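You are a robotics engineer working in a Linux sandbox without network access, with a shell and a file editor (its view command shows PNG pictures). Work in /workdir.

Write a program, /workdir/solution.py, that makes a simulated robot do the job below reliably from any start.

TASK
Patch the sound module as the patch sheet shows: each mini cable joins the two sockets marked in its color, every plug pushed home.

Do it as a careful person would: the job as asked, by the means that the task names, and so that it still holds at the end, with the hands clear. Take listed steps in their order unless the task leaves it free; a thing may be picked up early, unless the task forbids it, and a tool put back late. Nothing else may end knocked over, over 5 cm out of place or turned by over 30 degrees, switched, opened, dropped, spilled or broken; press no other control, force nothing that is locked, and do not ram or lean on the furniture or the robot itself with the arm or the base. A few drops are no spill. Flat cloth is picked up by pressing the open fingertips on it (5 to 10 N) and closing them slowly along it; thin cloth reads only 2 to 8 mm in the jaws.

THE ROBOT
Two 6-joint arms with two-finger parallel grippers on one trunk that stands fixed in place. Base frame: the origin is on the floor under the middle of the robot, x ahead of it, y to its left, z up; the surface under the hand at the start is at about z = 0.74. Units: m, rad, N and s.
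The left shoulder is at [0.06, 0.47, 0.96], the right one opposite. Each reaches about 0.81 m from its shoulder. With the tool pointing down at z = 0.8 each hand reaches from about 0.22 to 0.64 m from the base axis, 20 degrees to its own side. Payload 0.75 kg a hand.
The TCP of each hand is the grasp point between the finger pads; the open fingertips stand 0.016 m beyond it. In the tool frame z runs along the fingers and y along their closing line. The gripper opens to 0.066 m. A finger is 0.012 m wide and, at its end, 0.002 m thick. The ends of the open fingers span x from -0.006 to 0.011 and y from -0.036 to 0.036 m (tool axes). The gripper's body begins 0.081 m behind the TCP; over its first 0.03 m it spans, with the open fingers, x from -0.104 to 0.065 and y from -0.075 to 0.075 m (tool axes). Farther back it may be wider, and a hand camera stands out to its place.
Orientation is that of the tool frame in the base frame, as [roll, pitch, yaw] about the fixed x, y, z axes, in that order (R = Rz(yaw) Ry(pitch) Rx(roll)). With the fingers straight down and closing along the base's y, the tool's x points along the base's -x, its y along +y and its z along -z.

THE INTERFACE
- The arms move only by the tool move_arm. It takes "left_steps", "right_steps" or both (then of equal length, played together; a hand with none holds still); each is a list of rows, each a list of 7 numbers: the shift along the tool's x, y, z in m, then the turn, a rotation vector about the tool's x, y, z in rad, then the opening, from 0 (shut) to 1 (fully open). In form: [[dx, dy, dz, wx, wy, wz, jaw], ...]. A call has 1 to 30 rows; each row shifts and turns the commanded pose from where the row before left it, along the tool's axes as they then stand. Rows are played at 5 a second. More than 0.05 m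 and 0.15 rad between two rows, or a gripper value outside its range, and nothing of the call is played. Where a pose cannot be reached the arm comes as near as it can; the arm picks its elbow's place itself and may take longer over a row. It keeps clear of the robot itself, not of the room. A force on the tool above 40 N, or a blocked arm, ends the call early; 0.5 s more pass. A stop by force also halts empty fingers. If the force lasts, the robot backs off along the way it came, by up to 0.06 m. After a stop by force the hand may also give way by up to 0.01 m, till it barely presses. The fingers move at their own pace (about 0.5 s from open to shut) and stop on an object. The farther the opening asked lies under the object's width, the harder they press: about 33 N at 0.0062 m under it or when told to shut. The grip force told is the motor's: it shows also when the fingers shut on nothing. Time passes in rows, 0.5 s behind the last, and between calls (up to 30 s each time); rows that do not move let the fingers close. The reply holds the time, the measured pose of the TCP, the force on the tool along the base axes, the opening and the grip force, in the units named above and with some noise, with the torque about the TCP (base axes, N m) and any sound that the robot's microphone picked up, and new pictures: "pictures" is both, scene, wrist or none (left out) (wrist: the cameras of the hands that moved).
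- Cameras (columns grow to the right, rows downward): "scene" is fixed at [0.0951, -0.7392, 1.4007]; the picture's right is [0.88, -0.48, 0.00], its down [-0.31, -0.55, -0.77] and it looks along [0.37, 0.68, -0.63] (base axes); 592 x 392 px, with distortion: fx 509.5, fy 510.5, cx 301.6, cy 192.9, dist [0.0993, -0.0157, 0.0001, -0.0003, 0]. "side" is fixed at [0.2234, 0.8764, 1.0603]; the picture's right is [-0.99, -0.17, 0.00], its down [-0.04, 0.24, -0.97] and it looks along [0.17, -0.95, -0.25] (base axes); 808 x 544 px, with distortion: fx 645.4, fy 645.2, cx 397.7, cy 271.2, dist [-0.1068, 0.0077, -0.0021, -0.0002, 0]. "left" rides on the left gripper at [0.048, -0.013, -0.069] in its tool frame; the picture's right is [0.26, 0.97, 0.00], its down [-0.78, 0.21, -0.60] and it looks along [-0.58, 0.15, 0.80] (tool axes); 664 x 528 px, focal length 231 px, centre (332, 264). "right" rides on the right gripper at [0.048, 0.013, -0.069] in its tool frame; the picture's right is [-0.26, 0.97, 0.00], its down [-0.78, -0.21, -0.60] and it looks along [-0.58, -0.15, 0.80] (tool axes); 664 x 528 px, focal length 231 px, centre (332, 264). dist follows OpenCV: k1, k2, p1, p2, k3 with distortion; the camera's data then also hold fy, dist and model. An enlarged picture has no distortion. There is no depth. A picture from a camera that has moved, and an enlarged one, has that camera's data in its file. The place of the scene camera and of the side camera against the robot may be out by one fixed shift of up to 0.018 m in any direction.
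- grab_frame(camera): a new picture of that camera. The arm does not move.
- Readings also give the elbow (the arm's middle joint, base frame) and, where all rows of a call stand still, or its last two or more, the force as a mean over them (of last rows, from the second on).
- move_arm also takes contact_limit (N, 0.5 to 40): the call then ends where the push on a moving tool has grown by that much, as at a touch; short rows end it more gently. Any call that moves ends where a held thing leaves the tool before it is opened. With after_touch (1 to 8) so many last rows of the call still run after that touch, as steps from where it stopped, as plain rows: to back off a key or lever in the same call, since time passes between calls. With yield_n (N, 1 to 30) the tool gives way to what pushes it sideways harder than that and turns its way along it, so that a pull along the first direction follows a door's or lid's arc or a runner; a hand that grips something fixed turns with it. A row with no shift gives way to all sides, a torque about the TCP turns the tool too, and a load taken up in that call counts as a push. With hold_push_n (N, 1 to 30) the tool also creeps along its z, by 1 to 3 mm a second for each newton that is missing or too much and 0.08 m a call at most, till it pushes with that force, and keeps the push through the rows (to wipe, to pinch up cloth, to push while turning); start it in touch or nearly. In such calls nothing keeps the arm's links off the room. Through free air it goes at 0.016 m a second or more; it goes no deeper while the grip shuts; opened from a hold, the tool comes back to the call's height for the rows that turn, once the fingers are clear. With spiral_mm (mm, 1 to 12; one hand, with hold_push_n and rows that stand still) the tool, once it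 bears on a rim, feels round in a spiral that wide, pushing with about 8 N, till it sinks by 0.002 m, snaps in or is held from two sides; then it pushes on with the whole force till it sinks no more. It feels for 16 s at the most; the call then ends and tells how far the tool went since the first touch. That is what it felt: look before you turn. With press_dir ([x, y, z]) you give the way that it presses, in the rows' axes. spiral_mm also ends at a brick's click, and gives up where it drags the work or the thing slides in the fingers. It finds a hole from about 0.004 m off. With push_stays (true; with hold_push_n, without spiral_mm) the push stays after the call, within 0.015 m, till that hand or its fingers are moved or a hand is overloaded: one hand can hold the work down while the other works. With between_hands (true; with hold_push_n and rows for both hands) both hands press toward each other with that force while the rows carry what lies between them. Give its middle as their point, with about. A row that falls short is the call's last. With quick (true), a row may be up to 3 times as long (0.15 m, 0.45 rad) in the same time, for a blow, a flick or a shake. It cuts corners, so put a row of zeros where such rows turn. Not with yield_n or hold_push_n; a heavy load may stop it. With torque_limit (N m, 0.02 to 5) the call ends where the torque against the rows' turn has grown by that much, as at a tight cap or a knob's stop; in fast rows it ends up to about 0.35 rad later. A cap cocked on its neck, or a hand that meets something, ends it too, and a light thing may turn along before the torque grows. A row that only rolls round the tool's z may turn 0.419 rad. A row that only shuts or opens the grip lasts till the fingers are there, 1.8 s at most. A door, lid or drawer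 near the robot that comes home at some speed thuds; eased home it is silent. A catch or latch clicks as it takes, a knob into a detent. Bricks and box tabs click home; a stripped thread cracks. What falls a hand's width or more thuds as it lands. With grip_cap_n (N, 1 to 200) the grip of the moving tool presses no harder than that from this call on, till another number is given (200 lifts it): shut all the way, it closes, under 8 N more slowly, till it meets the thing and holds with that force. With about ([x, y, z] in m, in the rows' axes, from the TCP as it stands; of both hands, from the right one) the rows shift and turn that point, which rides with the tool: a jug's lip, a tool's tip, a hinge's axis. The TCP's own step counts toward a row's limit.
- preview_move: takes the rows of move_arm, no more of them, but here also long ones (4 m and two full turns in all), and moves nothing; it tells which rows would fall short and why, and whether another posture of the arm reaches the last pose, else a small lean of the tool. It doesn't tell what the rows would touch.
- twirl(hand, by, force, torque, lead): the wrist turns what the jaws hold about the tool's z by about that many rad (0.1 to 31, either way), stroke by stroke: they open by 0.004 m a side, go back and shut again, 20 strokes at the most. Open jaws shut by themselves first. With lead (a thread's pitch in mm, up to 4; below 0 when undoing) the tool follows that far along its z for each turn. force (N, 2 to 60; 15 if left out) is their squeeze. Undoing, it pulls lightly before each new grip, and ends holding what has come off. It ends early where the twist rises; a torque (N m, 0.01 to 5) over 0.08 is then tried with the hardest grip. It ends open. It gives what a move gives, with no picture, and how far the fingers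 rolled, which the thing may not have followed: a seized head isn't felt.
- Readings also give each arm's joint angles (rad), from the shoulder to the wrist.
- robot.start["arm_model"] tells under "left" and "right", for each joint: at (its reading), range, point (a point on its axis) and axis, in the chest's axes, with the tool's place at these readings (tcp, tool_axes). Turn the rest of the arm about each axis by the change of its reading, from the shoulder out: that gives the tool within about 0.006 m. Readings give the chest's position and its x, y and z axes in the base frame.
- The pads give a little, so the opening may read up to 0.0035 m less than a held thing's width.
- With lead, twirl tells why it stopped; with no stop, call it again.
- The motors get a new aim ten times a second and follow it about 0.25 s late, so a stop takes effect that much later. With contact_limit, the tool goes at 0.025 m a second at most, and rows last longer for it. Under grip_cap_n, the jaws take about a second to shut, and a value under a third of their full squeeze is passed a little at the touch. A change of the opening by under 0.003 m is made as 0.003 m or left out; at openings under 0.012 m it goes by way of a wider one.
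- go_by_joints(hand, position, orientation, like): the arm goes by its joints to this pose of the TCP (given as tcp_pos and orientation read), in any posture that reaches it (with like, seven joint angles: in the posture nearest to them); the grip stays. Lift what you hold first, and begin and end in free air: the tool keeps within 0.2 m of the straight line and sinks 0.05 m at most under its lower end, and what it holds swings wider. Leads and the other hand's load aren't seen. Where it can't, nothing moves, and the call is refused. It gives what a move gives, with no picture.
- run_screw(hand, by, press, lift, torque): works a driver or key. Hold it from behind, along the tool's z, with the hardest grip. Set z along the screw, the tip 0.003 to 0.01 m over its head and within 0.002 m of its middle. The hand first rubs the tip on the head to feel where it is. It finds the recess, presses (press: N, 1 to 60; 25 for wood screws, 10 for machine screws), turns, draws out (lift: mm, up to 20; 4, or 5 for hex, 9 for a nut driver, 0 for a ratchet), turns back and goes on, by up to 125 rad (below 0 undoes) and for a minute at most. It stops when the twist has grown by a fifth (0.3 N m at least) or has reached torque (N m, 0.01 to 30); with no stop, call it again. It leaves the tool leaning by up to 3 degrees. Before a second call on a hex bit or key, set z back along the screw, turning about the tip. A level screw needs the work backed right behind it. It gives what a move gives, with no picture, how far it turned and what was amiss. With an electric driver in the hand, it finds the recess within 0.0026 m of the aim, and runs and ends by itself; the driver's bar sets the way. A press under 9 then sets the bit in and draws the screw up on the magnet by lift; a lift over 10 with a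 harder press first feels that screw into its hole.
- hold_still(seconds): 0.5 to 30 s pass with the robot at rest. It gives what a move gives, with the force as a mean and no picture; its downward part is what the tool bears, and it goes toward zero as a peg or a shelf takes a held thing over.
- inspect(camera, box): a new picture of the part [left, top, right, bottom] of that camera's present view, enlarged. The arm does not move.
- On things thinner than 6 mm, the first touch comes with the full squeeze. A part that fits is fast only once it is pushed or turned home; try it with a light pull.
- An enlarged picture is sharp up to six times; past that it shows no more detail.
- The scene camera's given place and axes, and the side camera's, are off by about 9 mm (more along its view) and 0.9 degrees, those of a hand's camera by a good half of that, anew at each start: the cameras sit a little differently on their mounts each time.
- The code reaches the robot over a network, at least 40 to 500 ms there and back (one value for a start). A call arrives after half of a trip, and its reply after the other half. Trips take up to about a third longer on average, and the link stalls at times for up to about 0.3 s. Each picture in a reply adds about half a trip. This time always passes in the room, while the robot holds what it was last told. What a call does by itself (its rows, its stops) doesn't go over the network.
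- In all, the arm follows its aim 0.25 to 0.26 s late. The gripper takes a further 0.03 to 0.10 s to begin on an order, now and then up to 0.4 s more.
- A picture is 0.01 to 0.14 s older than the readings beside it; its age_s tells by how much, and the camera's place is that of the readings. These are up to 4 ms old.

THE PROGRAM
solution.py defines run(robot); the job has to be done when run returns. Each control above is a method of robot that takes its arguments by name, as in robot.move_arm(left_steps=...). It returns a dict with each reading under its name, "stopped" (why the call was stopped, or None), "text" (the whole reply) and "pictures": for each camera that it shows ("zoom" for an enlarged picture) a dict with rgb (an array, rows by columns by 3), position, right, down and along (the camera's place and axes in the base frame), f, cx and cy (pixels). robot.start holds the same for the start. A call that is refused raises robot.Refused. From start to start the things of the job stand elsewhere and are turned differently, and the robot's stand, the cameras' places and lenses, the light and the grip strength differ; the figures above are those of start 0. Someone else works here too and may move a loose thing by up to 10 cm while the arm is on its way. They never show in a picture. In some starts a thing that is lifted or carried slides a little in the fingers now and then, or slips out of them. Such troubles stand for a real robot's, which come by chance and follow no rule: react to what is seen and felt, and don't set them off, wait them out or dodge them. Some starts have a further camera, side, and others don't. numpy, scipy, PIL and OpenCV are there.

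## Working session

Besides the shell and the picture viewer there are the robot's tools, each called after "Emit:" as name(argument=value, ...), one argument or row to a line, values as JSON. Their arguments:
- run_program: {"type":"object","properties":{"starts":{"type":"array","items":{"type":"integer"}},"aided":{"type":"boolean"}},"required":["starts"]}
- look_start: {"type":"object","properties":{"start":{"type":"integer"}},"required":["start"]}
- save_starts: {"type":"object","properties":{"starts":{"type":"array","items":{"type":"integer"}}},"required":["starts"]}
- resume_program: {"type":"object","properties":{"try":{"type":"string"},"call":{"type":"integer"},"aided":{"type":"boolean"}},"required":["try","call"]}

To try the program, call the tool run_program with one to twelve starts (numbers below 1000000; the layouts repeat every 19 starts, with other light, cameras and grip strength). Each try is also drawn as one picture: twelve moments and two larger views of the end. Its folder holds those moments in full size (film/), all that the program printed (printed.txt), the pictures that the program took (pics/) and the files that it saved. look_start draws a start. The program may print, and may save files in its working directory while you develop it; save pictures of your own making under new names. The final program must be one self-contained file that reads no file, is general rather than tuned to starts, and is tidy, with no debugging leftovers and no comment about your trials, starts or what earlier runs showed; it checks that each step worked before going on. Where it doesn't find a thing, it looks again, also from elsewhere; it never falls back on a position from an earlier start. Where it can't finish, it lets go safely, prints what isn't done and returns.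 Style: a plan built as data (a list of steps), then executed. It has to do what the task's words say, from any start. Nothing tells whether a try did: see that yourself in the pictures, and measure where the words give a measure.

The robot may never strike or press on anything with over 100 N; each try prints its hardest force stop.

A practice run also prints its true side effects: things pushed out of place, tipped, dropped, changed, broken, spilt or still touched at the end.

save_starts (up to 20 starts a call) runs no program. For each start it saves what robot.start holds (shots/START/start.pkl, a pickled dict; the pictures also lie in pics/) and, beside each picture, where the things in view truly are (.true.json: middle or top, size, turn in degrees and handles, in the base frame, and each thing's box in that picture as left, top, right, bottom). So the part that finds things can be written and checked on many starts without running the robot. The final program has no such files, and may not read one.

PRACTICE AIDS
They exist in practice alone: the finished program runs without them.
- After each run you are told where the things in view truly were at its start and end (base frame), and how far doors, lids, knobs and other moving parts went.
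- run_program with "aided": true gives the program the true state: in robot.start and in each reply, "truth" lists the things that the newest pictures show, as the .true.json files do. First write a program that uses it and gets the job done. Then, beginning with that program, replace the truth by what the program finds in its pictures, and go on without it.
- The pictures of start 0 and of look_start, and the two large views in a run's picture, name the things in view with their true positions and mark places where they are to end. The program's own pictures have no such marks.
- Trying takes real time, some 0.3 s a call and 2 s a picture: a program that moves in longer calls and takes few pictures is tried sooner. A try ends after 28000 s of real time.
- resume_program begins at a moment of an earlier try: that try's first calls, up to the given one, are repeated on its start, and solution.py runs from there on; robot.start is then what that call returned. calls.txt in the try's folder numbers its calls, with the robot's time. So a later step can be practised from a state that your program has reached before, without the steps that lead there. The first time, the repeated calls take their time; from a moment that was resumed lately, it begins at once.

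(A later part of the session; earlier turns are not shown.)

```bash
cd /workdir; ls; wc -l src/*.py
```

```text
build.py
dev
exp
pics
runs
shots
solution.py
src
src_023
src_024
src_025
src_026
src_028
src_029
src_030
src_old
start0
v
   100 src/a_geometry.py
   124 src/b_arm.py
    82 src/c_picture.py
   194 src/d_board.py
   205 src/e_plug.py
    77 src/f_world.py
   233 src/g_rig.py
   130 src/h_survey.py
   464 src/i_hold.py
   344 src/j_socket.py
    89 src/k_job.py
     7 src/l_run.py
  2049 total
```

```bash
cd /workdir; cat src/i_hold.py
```

```text
# ------------------------------------------------------------- holding plugs

class Hold:
    """A way to hold a plug.

    angle is that between the fingers and the pin, which leans toward the camera; the fingers
    meet the axis so far back from the pin's tip, and so deep along their own length.
    """

    def __init__(self, angle, back, depth):
        self.angle, self.back = np.asarray(angle), back
        self.point = np.array([FINGER_MIDDLE, 0, FINGER_END - depth])

    def tool(self, plug, closing):
        """Tool poses that hold the plug so, once fingers that close along the given directions have squared it."""
        axis, angle = unit(plug[:3, 2] - (closing @ plug[:3, 2])[..., None] * closing), self.angle[..., None]
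        z = axis * np.cos(angle) + np.cross(axis, closing) * np.sin(angle)
        axes = np.stack(np.broadcast_arrays(np.cross(closing, z), closing, z), -1)
        return frame(axes, on_axis(plug, self.back) - axes @ self.point)

    def plug(self):
        """The plug's frame in the tool frame."""
        return plug_frame(self.point, about(Y, self.angle)[:, 2], self.back)


# Holds for plugging in; the flatter ones reach farther.
INSERTS = [Hold(angle * DEG, 0.030, 0.009) for angle in (48, 51.5, 55)]
# A hold that keeps the fingers clear of a cable that curls behind its plug.
BY_THE_FRONT = Hold(75 * DEG, 0.021, 0.008)
PICK_DEPTH, NARROW, ONE_PLUG = 0.0038, 0.024, (0.006, 0.0115)
CABLE, HANGING_Z, CLOSE = 0.3, 1.0, 0.025
# How far the hand leans to swivel a plug on the table, and how much farther till its housing is just clear of the table.
SWIVEL_TILT, FURTHER_TILT = 43 * DEG, 5 * DEG
PIVOT = np.array([FINGER_MIDDLE, 0, FINGER_END - PICK_DEPTH])
DRAWN_IN = np.array([0.001, 0, -0.002])  # how closing fingers shift a hanging plug
# How far from its expected place a held plug is searched for, in the tool frame: along, across and out of the
# fingers' plane; and how far turned in and out of that plane.
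GRIP_RANGES = np.array([0.01, 0.008, 0.002, 0.55, 0.3])
LEEWAY = 1.25  # the misfit that is put up with where gripping anew would cost much


class Grip:
    """What a hand holds: a cable's colour and the plug's frame in the tool frame."""

    def __init__(self, colour, plug):
        self.colour, self.plug = colour, plug
        self.sightings, self.unseen, self.failures = [], 0, 0
        self.socket = None  # the socket that the pin is in
        self.evaded = []  # for each try that the cable's other plug has evaded, the way that the hand leant

    def note(self, plug, eye):
        """Take in one more sighting from the eye: the median of the last few counts, till the plug is seen to move."""
        if length(unit(near_rim(plug, eye) - eye) - unit(near_rim(self.plug, eye) - eye)) > 0.004:
            self.sightings.clear()
        self.sightings.append(on_axis(plug, np.array([0, BARREL_END])))
        tip, rear = np.median(self.sightings[-5:], 0)
        self.plug = plug_frame(tip, unit(tip - rear))

    def angle(self):
        """The angle between the fingers and the pin."""
        return np.arctan2(self.plug[0, 2], self.plug[2, 2])

    def reach(self):
        """How far back from the pin's tip the fingers meet the plug's axis, and how deep along their own length."""
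        back = (self.plug[0, 3] - FINGER_MIDDLE) / max(self.plug[0, 2], 0.1)
        return back, FINGER_END - on_axis(self.plug, back)[2]

    def misfit(self, side):
        """How far the plug is from sitting as it should for entering a socket; up to 1 will do."""
        back, depth = self.reach()
        return 0.3 * self.failures + max(
            abs(depth - 0.011) / 0.012, abs(back - 0.03) / 0.01, abs(self.angle() / DEG - 48) / 18, abs(self.plug[1, 2]) / 0.3,
            (0.026 - clearance(self.plug, side)) / 0.02, 0.72 * np.sqrt(self.unseen))

    def firm(self, side):
        """Whether the plug can be pushed home as it is held."""
        return self.reach()[1] > 0.005 and clearance(self.plug, side) > PIN + 0.005


def clearance(held, side):
    """How far the whole hand stays behind the tip of a held plug."""
    spheres = hand_spheres(side, 2 * BARREL_RADIUS)
    return ((held[:3, 3] - spheres[:, :3]) @ held[:3, 2] - spheres[:, 3]).min()


def upright(held, point, back, headings):
    """Tool poses, toward the headings, that have a held plug pin down through point, so far back from its tip."""
    axes = aligning(held[:3, 2], -Z)
    axes = about(Z, headings - np.arctan2(axes[1, 2], axes[0, 2])) @ axes
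    return frame(axes, point - axes @ on_axis(held, back))


def steeper(pose):
    """A pose for swivelling, with the hand leant as far as it may."""
    return pose @ frame(about(Y, FURTHER_TILT), PIVOT) @ shift(-PIVOT)


def facing(plug):
    """A frame at the plug's middle with x along its pin and z toward the origin, as far as that goes."""
    middle, x = on_axis(plug, PLUG_MIDDLE), plug[:3, 2]
    y = unit(np.cross(x, middle))
    return frame(np.transpose([x, y, np.cross(x, y)]), middle)


def fit_grip(arm, picture):
    """Measure in a picture how the plug sits in the fingers; tells whether it was seen."""
    grip, tool = arm.grip, inverse(arm.mount)
    along, across = about(Y, grip.angle())[:, [2, 0]].T
    ranges = GRIP_RANGES[:, None] * [along, across, Y, across, Y] @ tool[:3, :3].T
    plug, merit = fit_plug(picture, picture.likeness(grip.colour), tool @ grip.plug, ranges)
    g = arm.mount @ plug; b = (g[0, 3] - FINGER_MIDDLE) / max(g[0, 2], 0.1); print('   grip', round(merit, 2), 'back', round(b * 1e3, 1), 'depth', round((FINGER_END - on_axis(g, b)[2]) * 1e3, 1), np.degrees(np.arctan2(g[:2, 2], g[2, 2])).round(1))  # DEV
    grip.unseen = 0 if merit > 0.72 else grip.unseen + 1
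    if not grip.unseen:
        grip.note(arm.mount @ plug, arm.mount[:3, 3])
    return not grip.unseen


def covered(picture, points, colours):
    """For points in the base frame, whether the picture shows one of the colours there."""
    pixels = picture.pixel(carry(inverse(picture.pose), points))
    return picture.shows(pixels) & (np.max([sample(picture.likeness(colour), pixels) for colour in colours], 0) > 0.6)


class Handling:
    """Picks a cable up and passes its ends between the hands till both hold them fit to plug in."""

    def __init__(self, rig, survey):
        self.rig, self.survey, self.world, self.arms = rig, survey, rig.world, rig.arms

    def glimpse(self, arm, colour, plug, spread, hanging):
        """The plugs that one picture shows around the expected one, the nearest first."""
        middle = on_axis(plug, PLUG_MIDDLE)
        picture = self.rig.look(arm, middle, 2 * spread + 0.06)
        plane, eye = picture.pose @ facing(inverse(picture.pose) @ plug), picture.pose[:3, 3]
        search = LYING_NEAR if not hanging else HANGING_ANYWHERE if spread > 0.04 else HANGING_NEAR
        seen = plugs_in(picture, colour, plane, spread, search)
        seen = [plug for plug in seen if length(np.cross(unit(on_axis(plug, PLUG_MIDDLE) - eye), middle - eye)) < 1.3 * spread]
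        return sorted(seen, key=lambda plug: length(on_axis(plug, PLUG_MIDDLE) - middle))

    def sight(self, arm, colour, plug, spreads, hanging=True):
        """The plug that is expected about there, as the hand sees it now; what a wide look finds is looked at closely."""
        for spread in spreads:
            for seen in self.glimpse(arm, colour, plug, spread, hanging)[:2]:
                closer = self.glimpse(arm, colour, seen, CLOSE, hanging) if spread > 0.05 and hanging else [seen]
                if closer:
                    return closer[0]
            print('   not seen', spread)  # DEV
            self.rig.wait(1)
        raise Trouble(f"the {colour} plug is not where it was expected")

    def note_grip(self, arm, colour, hold):
        """Check that the shut fingers hold one plug, and note it."""
        print('   shut', round(arm.opening, 4), arm.force)  # DEV
        if not ONE_PLUG[0] < arm.opening < ONE_PLUG[1]:
            raise Trouble(f"the {arm.name} hand did not get the {colour} plug alone")
        arm.grip = Grip(colour, hold.plug())

    def shut(self, arm, colour, hold):
        self.rig.set_jaw(arm, 0)
        self.note_grip(arm, colour, hold)

    def see_grip(self, arm):
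        return fit_grip(arm, self.rig.look(arm, carry(arm.pose, on_axis(arm.grip.plug, 0.022)), 0.07))

    def let_go(self, arm):
        arm.grip = None
        self.rig.set_jaw(arm, NARROW)

    # ---- picking a cable off the table

    def pick_options(self, picture, colour, plug):
        """For each hand its best way to pick a lying plug, as (cost, arm, plug, hold, pose).

        No cable should lie under the fingers, nor across the plug, least of all ahead of the fingers.
        """
        rolls, angles, backs = combinations(np.arange(-30, 31, 10) * DEG, np.arange(75, 126, 10) * DEG, np.linspace(0.0215, 0.0305, 4))
        flat = plug_frame(on_axis(plug, PLUG_MIDDLE), level(plug[:3, 2]), PLUG_MIDDLE)
        across = np.cross(Z, flat[:3, 2])
        poses = Hold(angles, backs, PICK_DEPTH).tool(flat, about(flat[:3, 2], rolls) @ -across)
        along, aside = combinations(np.linspace(-0.008, 0.008, 13), np.r_[-0.016:-0.007:0.001, 0.0075:0.017:0.001])
        clutter = covered(picture, on_axis(plug, backs[:, None] + along) + np.outer(aside, across) - 0.003 * Z, COLOURS).mean(1)
        along = np.arange(0.002, 0.07, 0.001)
        crossed = covered(picture, on_axis(plug, along) + 0.004 * Z, set(COLOURS) - {colour})
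        burden = (crossed * np.where(along < backs[:, None] + 0.008, 3, 1)).max(1)
        for arm in self.arms:
            joints, margin = arm.solve(poses)
            costs = (3 * (angles - 85 * DEG) ** 2 + 8 * rolls ** 2 + 200 * abs(backs - 0.0245)
                     + 5 * np.tanh(8 * clutter) + burden + length(plug[:3, 3] - arm.shoulder)
                     + crowding(self.world.gaps(arm, joints, NARROW)[:, 1:] - 0.003, 0.025).sum(1)
                     + cramp(np.minimum(margin, arm.solve(shift(0.06 * Z) @ poses)[1]))
                     + self.rig.whim * self.rig.chance.normal())
            best = costs.argmin()
            print('      option', arm.name, costs[best].round(1), clutter[best].round(2), burden[best]) if costs[best] < 9 else 0  # DEV
            yield costs[best], arm, plug, Hold(angles[best], backs[best], PICK_DEPTH), poses[best]

    def pick(self, colour, handicaps=None):
        """Find a loose plug and pick it up, swivelled in the grip for plugging in; handicaps are costs for each arm."""
        self.world.hanging = None
        for picture, plugs in self.survey.search(colour):
            options = [option for plug in plugs for option in self.pick_options(picture, colour, plug)]
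            cost, arm, plug, hold, pose = min(options, key=lambda option: option[0] + (handicaps[option[1]] if handicaps else 0))
            print('   pick', [round(float(o[0]), 2) for o in options], arm.name, plug[:3, 3].round(3), np.degrees(hold.angle).round(), hold.back)  # DEV
            if cost < 17:
                break
        else:
            raise Trouble(f"no {colour} plug was found within reach")
        other = self.rig.other(arm)
        arm.jaw = NARROW / FULL_OPENING
        self.rig.route({arm: arm.solve(shift(0.05 * Z) @ pose)[0], other: other.home})
        self.touch_down(arm, self.come_over(arm, colour, plug, hold) + 0.002)
        self.rig.set_jaw(arm, 0, grip_cap_n=14)
        if arm.opening > ONE_PLUG[1]:
            self.pass_over_neighbour(arm)
        place = carry(arm.pose, hold.point)
        self.rig.straight(arm, shift(0.01 * Z) @ arm.pose, pace=0.35)
        self.note_grip(arm, colour, hold)
        self.draw_forward(arm, level(plug[:3, 2]))

        def clutter(places):
            around = places[:, None] + 0.004 * np.array(list(itertools.product(range(-3, 4), range(-3, 4), [-1])))
            own = covered(picture, around, [colour]) & (length(places - on_axis(plug, hold.back))[:, None] > 0.015)
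            return 3 * np.tanh(8 * (covered(picture, around, set(COLOURS) - {colour}) | own).mean(1))

        self.swivel(arm, self.resting(arm, place, clutter))

    def draw_forward(self, arm, forward):
        """Raise the plug and draw it forward as far as there is room, out from under a cable that may lie across it."""
        draws = np.linspace(0, 0.05, 6)
        poses = shift(np.outer(draws, forward) + 0.02 * Z) @ arm.pose
        joints, margin = arm.solve(poses)
        slack = CABLE_REACH - self.rig.tether([poses[:, :3, 3]] * 2)
        room = np.min([self.world.gaps(arm, joints)[:, 1:].min(1), margin, slack], 0)
        self.rig.straight(arm, poses[(draws + 5 * np.minimum.accumulate(room).clip(None, 0.02)).argmax()], pace=0.4)

    def come_over(self, arm, colour, plug, hold):
        """By sight, bring the open fingers a little above a lying plug; tells how far they have to sink then."""
        first = plug
        for tries in range(7):
            if abs(plug[2, 2]) < 0.25:
                plug = plug_frame(on_axis(plug, PLUG_MIDDLE), level(plug[:3, 2]), PLUG_MIDDLE)
            plug = self.sight(arm, colour, plug, (CLOSE, 0.045, 0.07), hanging=False)
            if length(level(plug[:3, 2]) - level(first[:3, 2])) > 20 * DEG:
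                raise Trouble(f"the {colour} plug has been moved")
            way = on_axis(plug, hold.back) + 0.009 * Z - carry(arm.pose, hold.point)
            misses = way @ level(plug[:3, 2]) / 0.004, way @ arm.pose[:3, 1] / 0.005, way[2] / 0.005
            print('   over', (np.array(misses) * (4, 5, 5)).round(1), plug[:3, 3].round(4), plug[:3, 2].round(2), arm.force)  # DEV
            if length(np.array(misses)) < max(1, 0.3 * tries + 0.1):
                return 0.009 - way[2]
            way[2] = max(way[2], TABLE_Z + 0.008 - carry(arm.pose, hold.point)[2]) + 0.016 * (length(way[:2]) > 0.01)
            self.rig.straight(arm, shift(way) @ arm.pose, pace=0.45)
        raise Trouble(f"the {arm.name} hand does not get over the {colour} plug")

    def touch_down(self, arm, distance):
        """Lower the fingertips till they rest lightly on the table."""
        z = arm.pose[2, 3]  # DEV
        self.rig.press(arm, shift(np.outer((0.4, 0.8, 1, 1), -distance * Z)) @ arm.pose, (0, 1, 2, -2))
        print('   touch', round((z - arm.pose[2, 3]) * 1e3, 1), arm.pose[2, 3].round(4), arm.force)  # DEV

    def pass_over_neighbour(self, arm):
        """Another cable is caught beside the plug: narrow the fingers above it, so that they come down inside it."""
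        low = arm.pose
        print('   neighbour', round(arm.opening, 4))  # DEV
        self.rig.set_jaw(arm, 0.018)
        for _ in range(4):
            if arm.pose[2, 3] < low[2, 3] + 0.0035:
                self.rig.straight(arm, shift(0.0055 * Z) @ low)
        self.rig.set_jaw(arm, 0.0115)
        self.touch_down(arm, arm.pose[2, 3] - low[2, 3] + 0.002)
        self.rig.set_jaw(arm, 0)

    def resting(self, arm, place, clutter=lambda places: 0):
        """A pose near a place in which the held plug lies on the table and the hand leans over its cable.

        Other places are taken only near the module, where the table surely is.
        """
        grid = np.transpose(combinations(np.arange(-0.13, 0.08, 0.02), np.arange(-0.34, 0.35, 0.02), [0]))
        places = np.vstack([place, self.world.panel[:3, 3] + grid]) * (1, 1, 0) + (TABLE_Z + 0.005) * Z
        costs = (15 * length(places - place) + clutter(places) + 99 * self.world.over_module(places, 0.018)
                 + 80 * (self.rig.tether([places] * 2) + 0.02 - CABLE_REACH).clip(0))
        which, headings = combinations(np.argsort(costs)[:70], np.arange(0, 360, 15) * DEG)
        axes = attitude(headings, SWIVEL_TILT, np.pi)
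        poses = frame(axes, places[which] - axes @ PIVOT)
        joints, margins = arm.solve(np.array([poses, retracted(poses, 0.03), steeper(poses)]))
        gaps = self.world.gaps(arm, joints)[..., 1:].min((0, 2))
        costs = (costs[which] + 0.8 * abs(joints[0] - arm.joints)[:, 3:].sum(1) + np.where(gaps > 0.006, 0, np.inf)
                 + 2 * cramp(margins.min(0)))
        j = self.rig.cheapest(arm, poses, costs, "a free place on the table"); k = length(joints[0] - j).argmin(); print('   resting', (places[which[k]] - place).round(3), round(headings[k] / DEG), round(costs[k], 1), (j - arm.joints).round(1), gaps[k].min().round(3))  # DEV
        return arm.links(self.rig.cheapest(arm, poses, costs, "a free place on the table"))[0]

    def swivel(self, arm, pose):
        """Press the rear of the lightly held plug on the table, so that it turns between the fingers; then grip it hard."""
        self.rig.route({arm: arm.solve(retracted(pose, 0.03))[0]})
        arm.grip.plug = frame(about(Y, 60 * DEG - arm.grip.angle()), PIVOT) @ shift(-PIVOT) @ arm.grip.plug
        for _ in range(3):
            poses = np.vstack([blend(arm.pose, pose, np.array([0.3, 0.6, 0.8, 1])), blend(pose, steeper(pose), np.array([0, 0.4, 0.7, 1, 1]))])
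            self.rig.press(arm, poses, (0, 0, 1, 3, 3, 3, 3, 3, 0))
            print('   swivel', (carry(arm.pose, PIVOT)[2] - TABLE_Z).round(4), arm.force)  # DEV
            if self.see_grip(arm) and clearance(arm.grip.plug, arm.side) > 0.012:
                break
            pose = shift(((carry(arm.pose, PIVOT) - carry(pose, PIVOT))[2] - 0.007) * Z) @ pose
        self.rig.straight(arm, shift(0.03 * Z) @ arm.pose, pace=0.5)
        self.rig.set_jaw(arm, 0, grip_cap_n=200)

    def lift(self, arm):
        """Raise the held end, as nearly straight up as the arm can, till the cable hangs clear.

        The hand first turns its cable's side inward: later, with its fingers level, that turn would wind the cable round them.
        """
        outward = level(arm.pose[:3, 3] - arm.shoulder)
        turns, pitches, reaches = combinations(np.arange(-30, 31, 15) * DEG, np.arange(0, 131, 10) * DEG, np.arange(-0.15, 0.151, 0.03))
        axes = attitude(np.arctan2(outward[1], outward[0]) + turns, pitches, arm.side * 80 * DEG)
        for height in (TABLE_Z + 0.18, HANGING_Z + 0.27):
            if height > arm.pose[2, 3] + 0.04:
                poses = frame(axes, (*arm.pose[:2, 3], height) + np.outer(reaches, outward))
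                self.rig.route({arm: self.rig.cheapest(arm, poses, pitches + abs(turns) + 15 * abs(reaches), "up")})

    def pick_up(self, colour):
        """Pick a cable up by one plug, and lift it till the other one hangs free."""
        self.pick(colour)
        self.lift(self.rig.holders()[0])

    # ---- taking the hanging end

    def middle(self):
        """Where the hands meet: over the module, so that a cable that slips lands within reach."""
        return np.array([np.clip(self.world.panel[0, 3] - 0.07, 0.31, 0.44), 0, HANGING_Z])

    def presenting(self, arm):
        """Joints that hold the cable's end so that its other plug hangs in the middle.

        One finger is above the other, so a pull cannot swivel the plug, and the cable leaves on the robot's side.
        """
        turns, pitches, rolls = combinations(np.arange(20, 101, 10) * DEG, np.arange(50, 101, 10) * DEG, np.arange(60, 106, 15) * DEG)
        axes = attitude(-arm.side * turns, pitches, arm.side * rolls)
        cable_end = self.middle() + (0, 0.02 * arm.side, CABLE + 0.01) + 0.02 * axes @ arm.grip.plug[:3, 2]
        poses = frame(axes, cable_end - axes @ on_axis(arm.grip.plug, PLUG_END))
        costs = 0.5 * abs(turns - 60 * DEG) + abs(pitches - 80 * DEG) + abs(rolls - 90 * DEG)
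        return self.rig.cheapest(arm, poses, costs, "the middle", further=lambda joints: 0.5 * abs(joints - arm.joints).max(1))

    def letting_hang(self, arm, hanging):
        """Joints that hold the plug pin down at a place."""
        outward, turns = level(hanging - arm.shoulder), np.arange(-70, 71, 10) * DEG
        poses = upright(arm.grip.plug, hanging, PLUG_MIDDLE, np.arctan2(outward[1], outward[0]) + turns)
        costs = abs(turns) + 3 * cramp(arm.solve(shift(-0.06 * Z) @ np.array([poses, retracted(poses, 0.07)]))[1].min(0))
        return self.rig.cheapest(arm, poses, costs, "the middle", further=lambda joints: 0.3 * abs(joints - arm.joints).max(1))

    def approach(self, arm, plug, hold, distance, inertia):
        """Joints that stand a distance short of holding a hanging plug, with the hand clear of its cable.

        The cable has to pass on the hand's inner side, or it would catch on the housing once the hands are level.
        """
        other = self.rig.other(arm)
        turns, leans = combinations(np.arange(-70, 71, 10) * DEG, np.arange(-35, 36, 7) * DEG)
        sideways = unit(np.cross(-plug[:3, 2], about(Z, turns) @ level(plug[:3, 3] - arm.shoulder)))
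        poses = hold.tool(plug, np.cos(leans)[:, None] * sideways + np.outer(np.sin(leans), plug[:3, 2]))
        body = hand_spheres(arm.side, FULL_OPENING)[:BODY_SPHERES]
        centres = body[:, :3] @ np.swapaxes(poses[:, :3, :3], 1, 2) + poses[:, None, :3, 3]
        rear = on_axis(plug, 0.065)
        cable = np.vstack([np.linspace(rear, end, 20) for end in (self.middle() + CABLE * Z, rear + 0.2 * Z, on_axis(plug, 0.14))])
        gaps = (length(centres[:, :, None] - cable) - body[:, 3:]).min((1, 2))
        costs = (7 * (1 - gaps / 0.065).clip(0) ** 2 + 3 * leans ** 2 + 0.5 * turns ** 2 + 2 * cramp(arm.solve(poses)[1] / 1.3)
                 + 3 * (arm.side * leans < -0.01) + sum(3 * (1 - length(poses[:, :3, 0] - way) / 0.7).clip(0) for way in other.grip.evaded[-2:]))

        def further(joints):
            near = arm.solve(retracted(arm.links(joints)[0], -distance))[0]
            gaps = gap_between((arm, other), (np.array([joints, near]), other.joints)).min(0)
            return inertia * abs(joints - arm.joints).max(1) + 5 * crowding(gaps, 0.05)

        j = self.rig.cheapest(arm, retracted(poses, distance), costs, "the hanging plug", further=further); k = abs(arm.solve(retracted(poses, distance))[0] - j).sum(1).argmin(); print('   approach', round(turns[k] / DEG), round(leans[k] / DEG), round(gaps[k], 3), j.round(2), plug[:3, 3].round(3), plug[:3, 2].round(2)); return j  # DEV
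        return self.rig.cheapest(arm, retracted(poses, distance), costs, "the hanging plug", further=further)

    def come_round(self, arm, colour, plug, hold):
        """By sight, bring the open fingers round a hanging plug."""
        first, dodges = plug, 0
        for tries in range(8):
            before, plug = plug, self.sight(arm, colour, plug, (CLOSE, 0.045, 0.08))
            dodges += tries > 1 and length(on_axis(plug, hold.back) - on_axis(before, hold.back)) > 0.011
            if dodges > 1 or length(plug[:3, 2] - first[:3, 2]) > 30 * DEG:
                raise Trouble(f"the {arm.name} hand pushes the {colour} plug away")
            offset = carry(inverse(arm.pose), on_axis(plug, hold.back)) + DRAWN_IN - hold.point
            pose = hold.tool(plug, arm.pose[:3, 1]) @ shift(DRAWN_IN)
            turn = length(rotation_vector(inverse(arm.pose) @ pose)) if tries < 4 else 0
            misses = offset @ about(Y, hold.angle) / (0.003, 0.007, 0.0035)
            print('   home', (offset @ about(Y, hold.angle) * 1e3).round(1), round(turn / DEG, 1), plug[:3, 2].round(2), arm.force)  # DEV
            if max(length(misses), turn / (4 * DEG)) < max(1, 0.3 * tries + 0.1):
                return
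            if turn < 2.5 * DEG:
                pose = arm.pose @ shift(offset)
            if length(offset) > 0.04 or abs(offset[1]) > arm.opening / 2 - 0.012:
                pose = retracted(pose, 0.022)
            self.rig.straight(arm, pose, pace=0.45)
        raise Trouble(f"the {arm.name} hand does not get round the {colour} plug")

    def let_hang(self, taker, holder):
        """Bring the taker's end down and let it hang; tells where its plug then is."""
        self.spread()
        self.rig.route({holder: self.presenting(holder), taker: self.letting_hang(taker, self.middle() + (0, 0.02 * holder.side, 0.03))})
        plug = shift(-0.02 * Z) @ taker.pose @ taker.grip.plug
        taker.grip, holder.grip.evaded = None, []
        self.rig.set_jaw(taker, FULL_OPENING)
        self.rig.straight(taker, retracted(taker.pose, 0.08))
        return self.sight(taker, holder.grip.colour, plug_frame(on_axis(plug, PLUG_MIDDLE), -Z, PLUG_MIDDLE), (0.06, 0.12))

    def find_hanging(self, taker, holder, hold):
        """Hold the cable up in the middle and find its free plug; a curled cable hangs less far down."""
        taker.jaw = 1.0
        for rise, distance in ((0, 0.14), (0.09, 0.17), (0, 0.22)):
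            plug = plug_frame(self.middle() + rise * Z, -Z, PLUG_MIDDLE)
            goals = {} if rise or distance > 0.2 else {holder: self.presenting(holder)}
            self.rig.route({**goals, taker: self.approach(taker, plug, hold, distance, 0 if goals else 0.4)}, floor=HANGING_Z + 0.22)
            self.rig.wait(1.5)
            with contextlib.suppress(Trouble):
                return self.sight(taker, holder.grip.colour, plug, (0.08, 0.14))
            self.rig.check_grips()
        raise Trouble("the cable's free plug was not seen")

    def take_hanging(self, taker, hold):
        """Let the cable hang from the other hand, and take its free end."""
        holder = self.rig.other(taker)
        grip, top = holder.grip, self.middle() + CABLE * Z
        if len(grip.evaded) % 3 == 2 and not taker.grip:
            hold = BY_THE_FRONT
        self.world.hanging = box_along(self.middle(), top, 0.02)
        plug = self.let_hang(taker, holder) if taker.grip else self.find_hanging(taker, holder, hold)
        self.world.hanging = box_along(plug[:3, 3], top, 0.015)
        self.rig.route({taker: self.approach(taker, plug, hold, 0.08, 0.4)})
        grip.evaded.append(taker.pose[:3, 0])
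        self.come_round(taker, grip.colour, plug, hold)
        self.shut(taker, grip.colour, hold)
        grip.evaded, self.world.hanging = [], None
        self.rig.straight(taker, shift(0.04 * Z + 0.03 * level(taker.shoulder - taker.pose[:3, 3])) @ taker.pose)
        self.see_grip(taker)

    def spread(self):
        """Hold both ends side by side, with their pins down."""
        goals, turns = {}, np.arange(10, 81, 10) * DEG
        for arm in self.arms:
            held = arm.grip.plug if arm.grip.misfit(arm.side) < LEEWAY else INSERTS[0].plug()
            poses = upright(held, self.middle() + (0, 0.1 * arm.side, 0.08), PLUG_MIDDLE, -arm.side * turns)
            goals[arm] = self.rig.cheapest(arm, poses, abs(turns - 45 * DEG), "the middle")
        self.rig.route(goals)

    def put_down(self):
        """Lay a held cable on the table: beside the module, or in front of it once its other end is plugged in."""
        if len(self.rig.holders()) == 2 and not any(arm.grip.socket for arm in self.arms):
            with contextlib.suppress(Trouble):
                self.spread()
        for arm in sorted(self.rig.holders(), key=lambda arm: arm.pose[2, 3]):
            colour, other = arm.grip.colour, self.rig.other(arm)
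            if not (arm.grip.socket or other.grip):
                place = arm.pose[:3, 3] * (1, 1, 0) + TABLE_Z * Z
                if colour not in self.world.entered.values():
                    # The free plug lands far back, and the cable is laid from there toward the robot.
                    far, place = (self.world.panel[:3, 3] + (x, 0.29 * arm.side, TABLE_Z - PANEL_Z) for x in (0.08, -0.07))
                    self.lift(arm)
                    self.rig.route({arm: self.survey.view(arm, far, 0.36), other: other.home})
                pose = self.resting(arm, place)
                self.rig.route({arm: arm.solve(retracted(pose, 0.03))[0], other: other.home})
                self.rig.straight(arm, retracted(pose, 0.01), pace=0.4)
            self.rig.dropped[colour] = arm.pose[:3, 3]
            self.let_go(arm)
            self.rig.withdraw(arm, 0.06)
```

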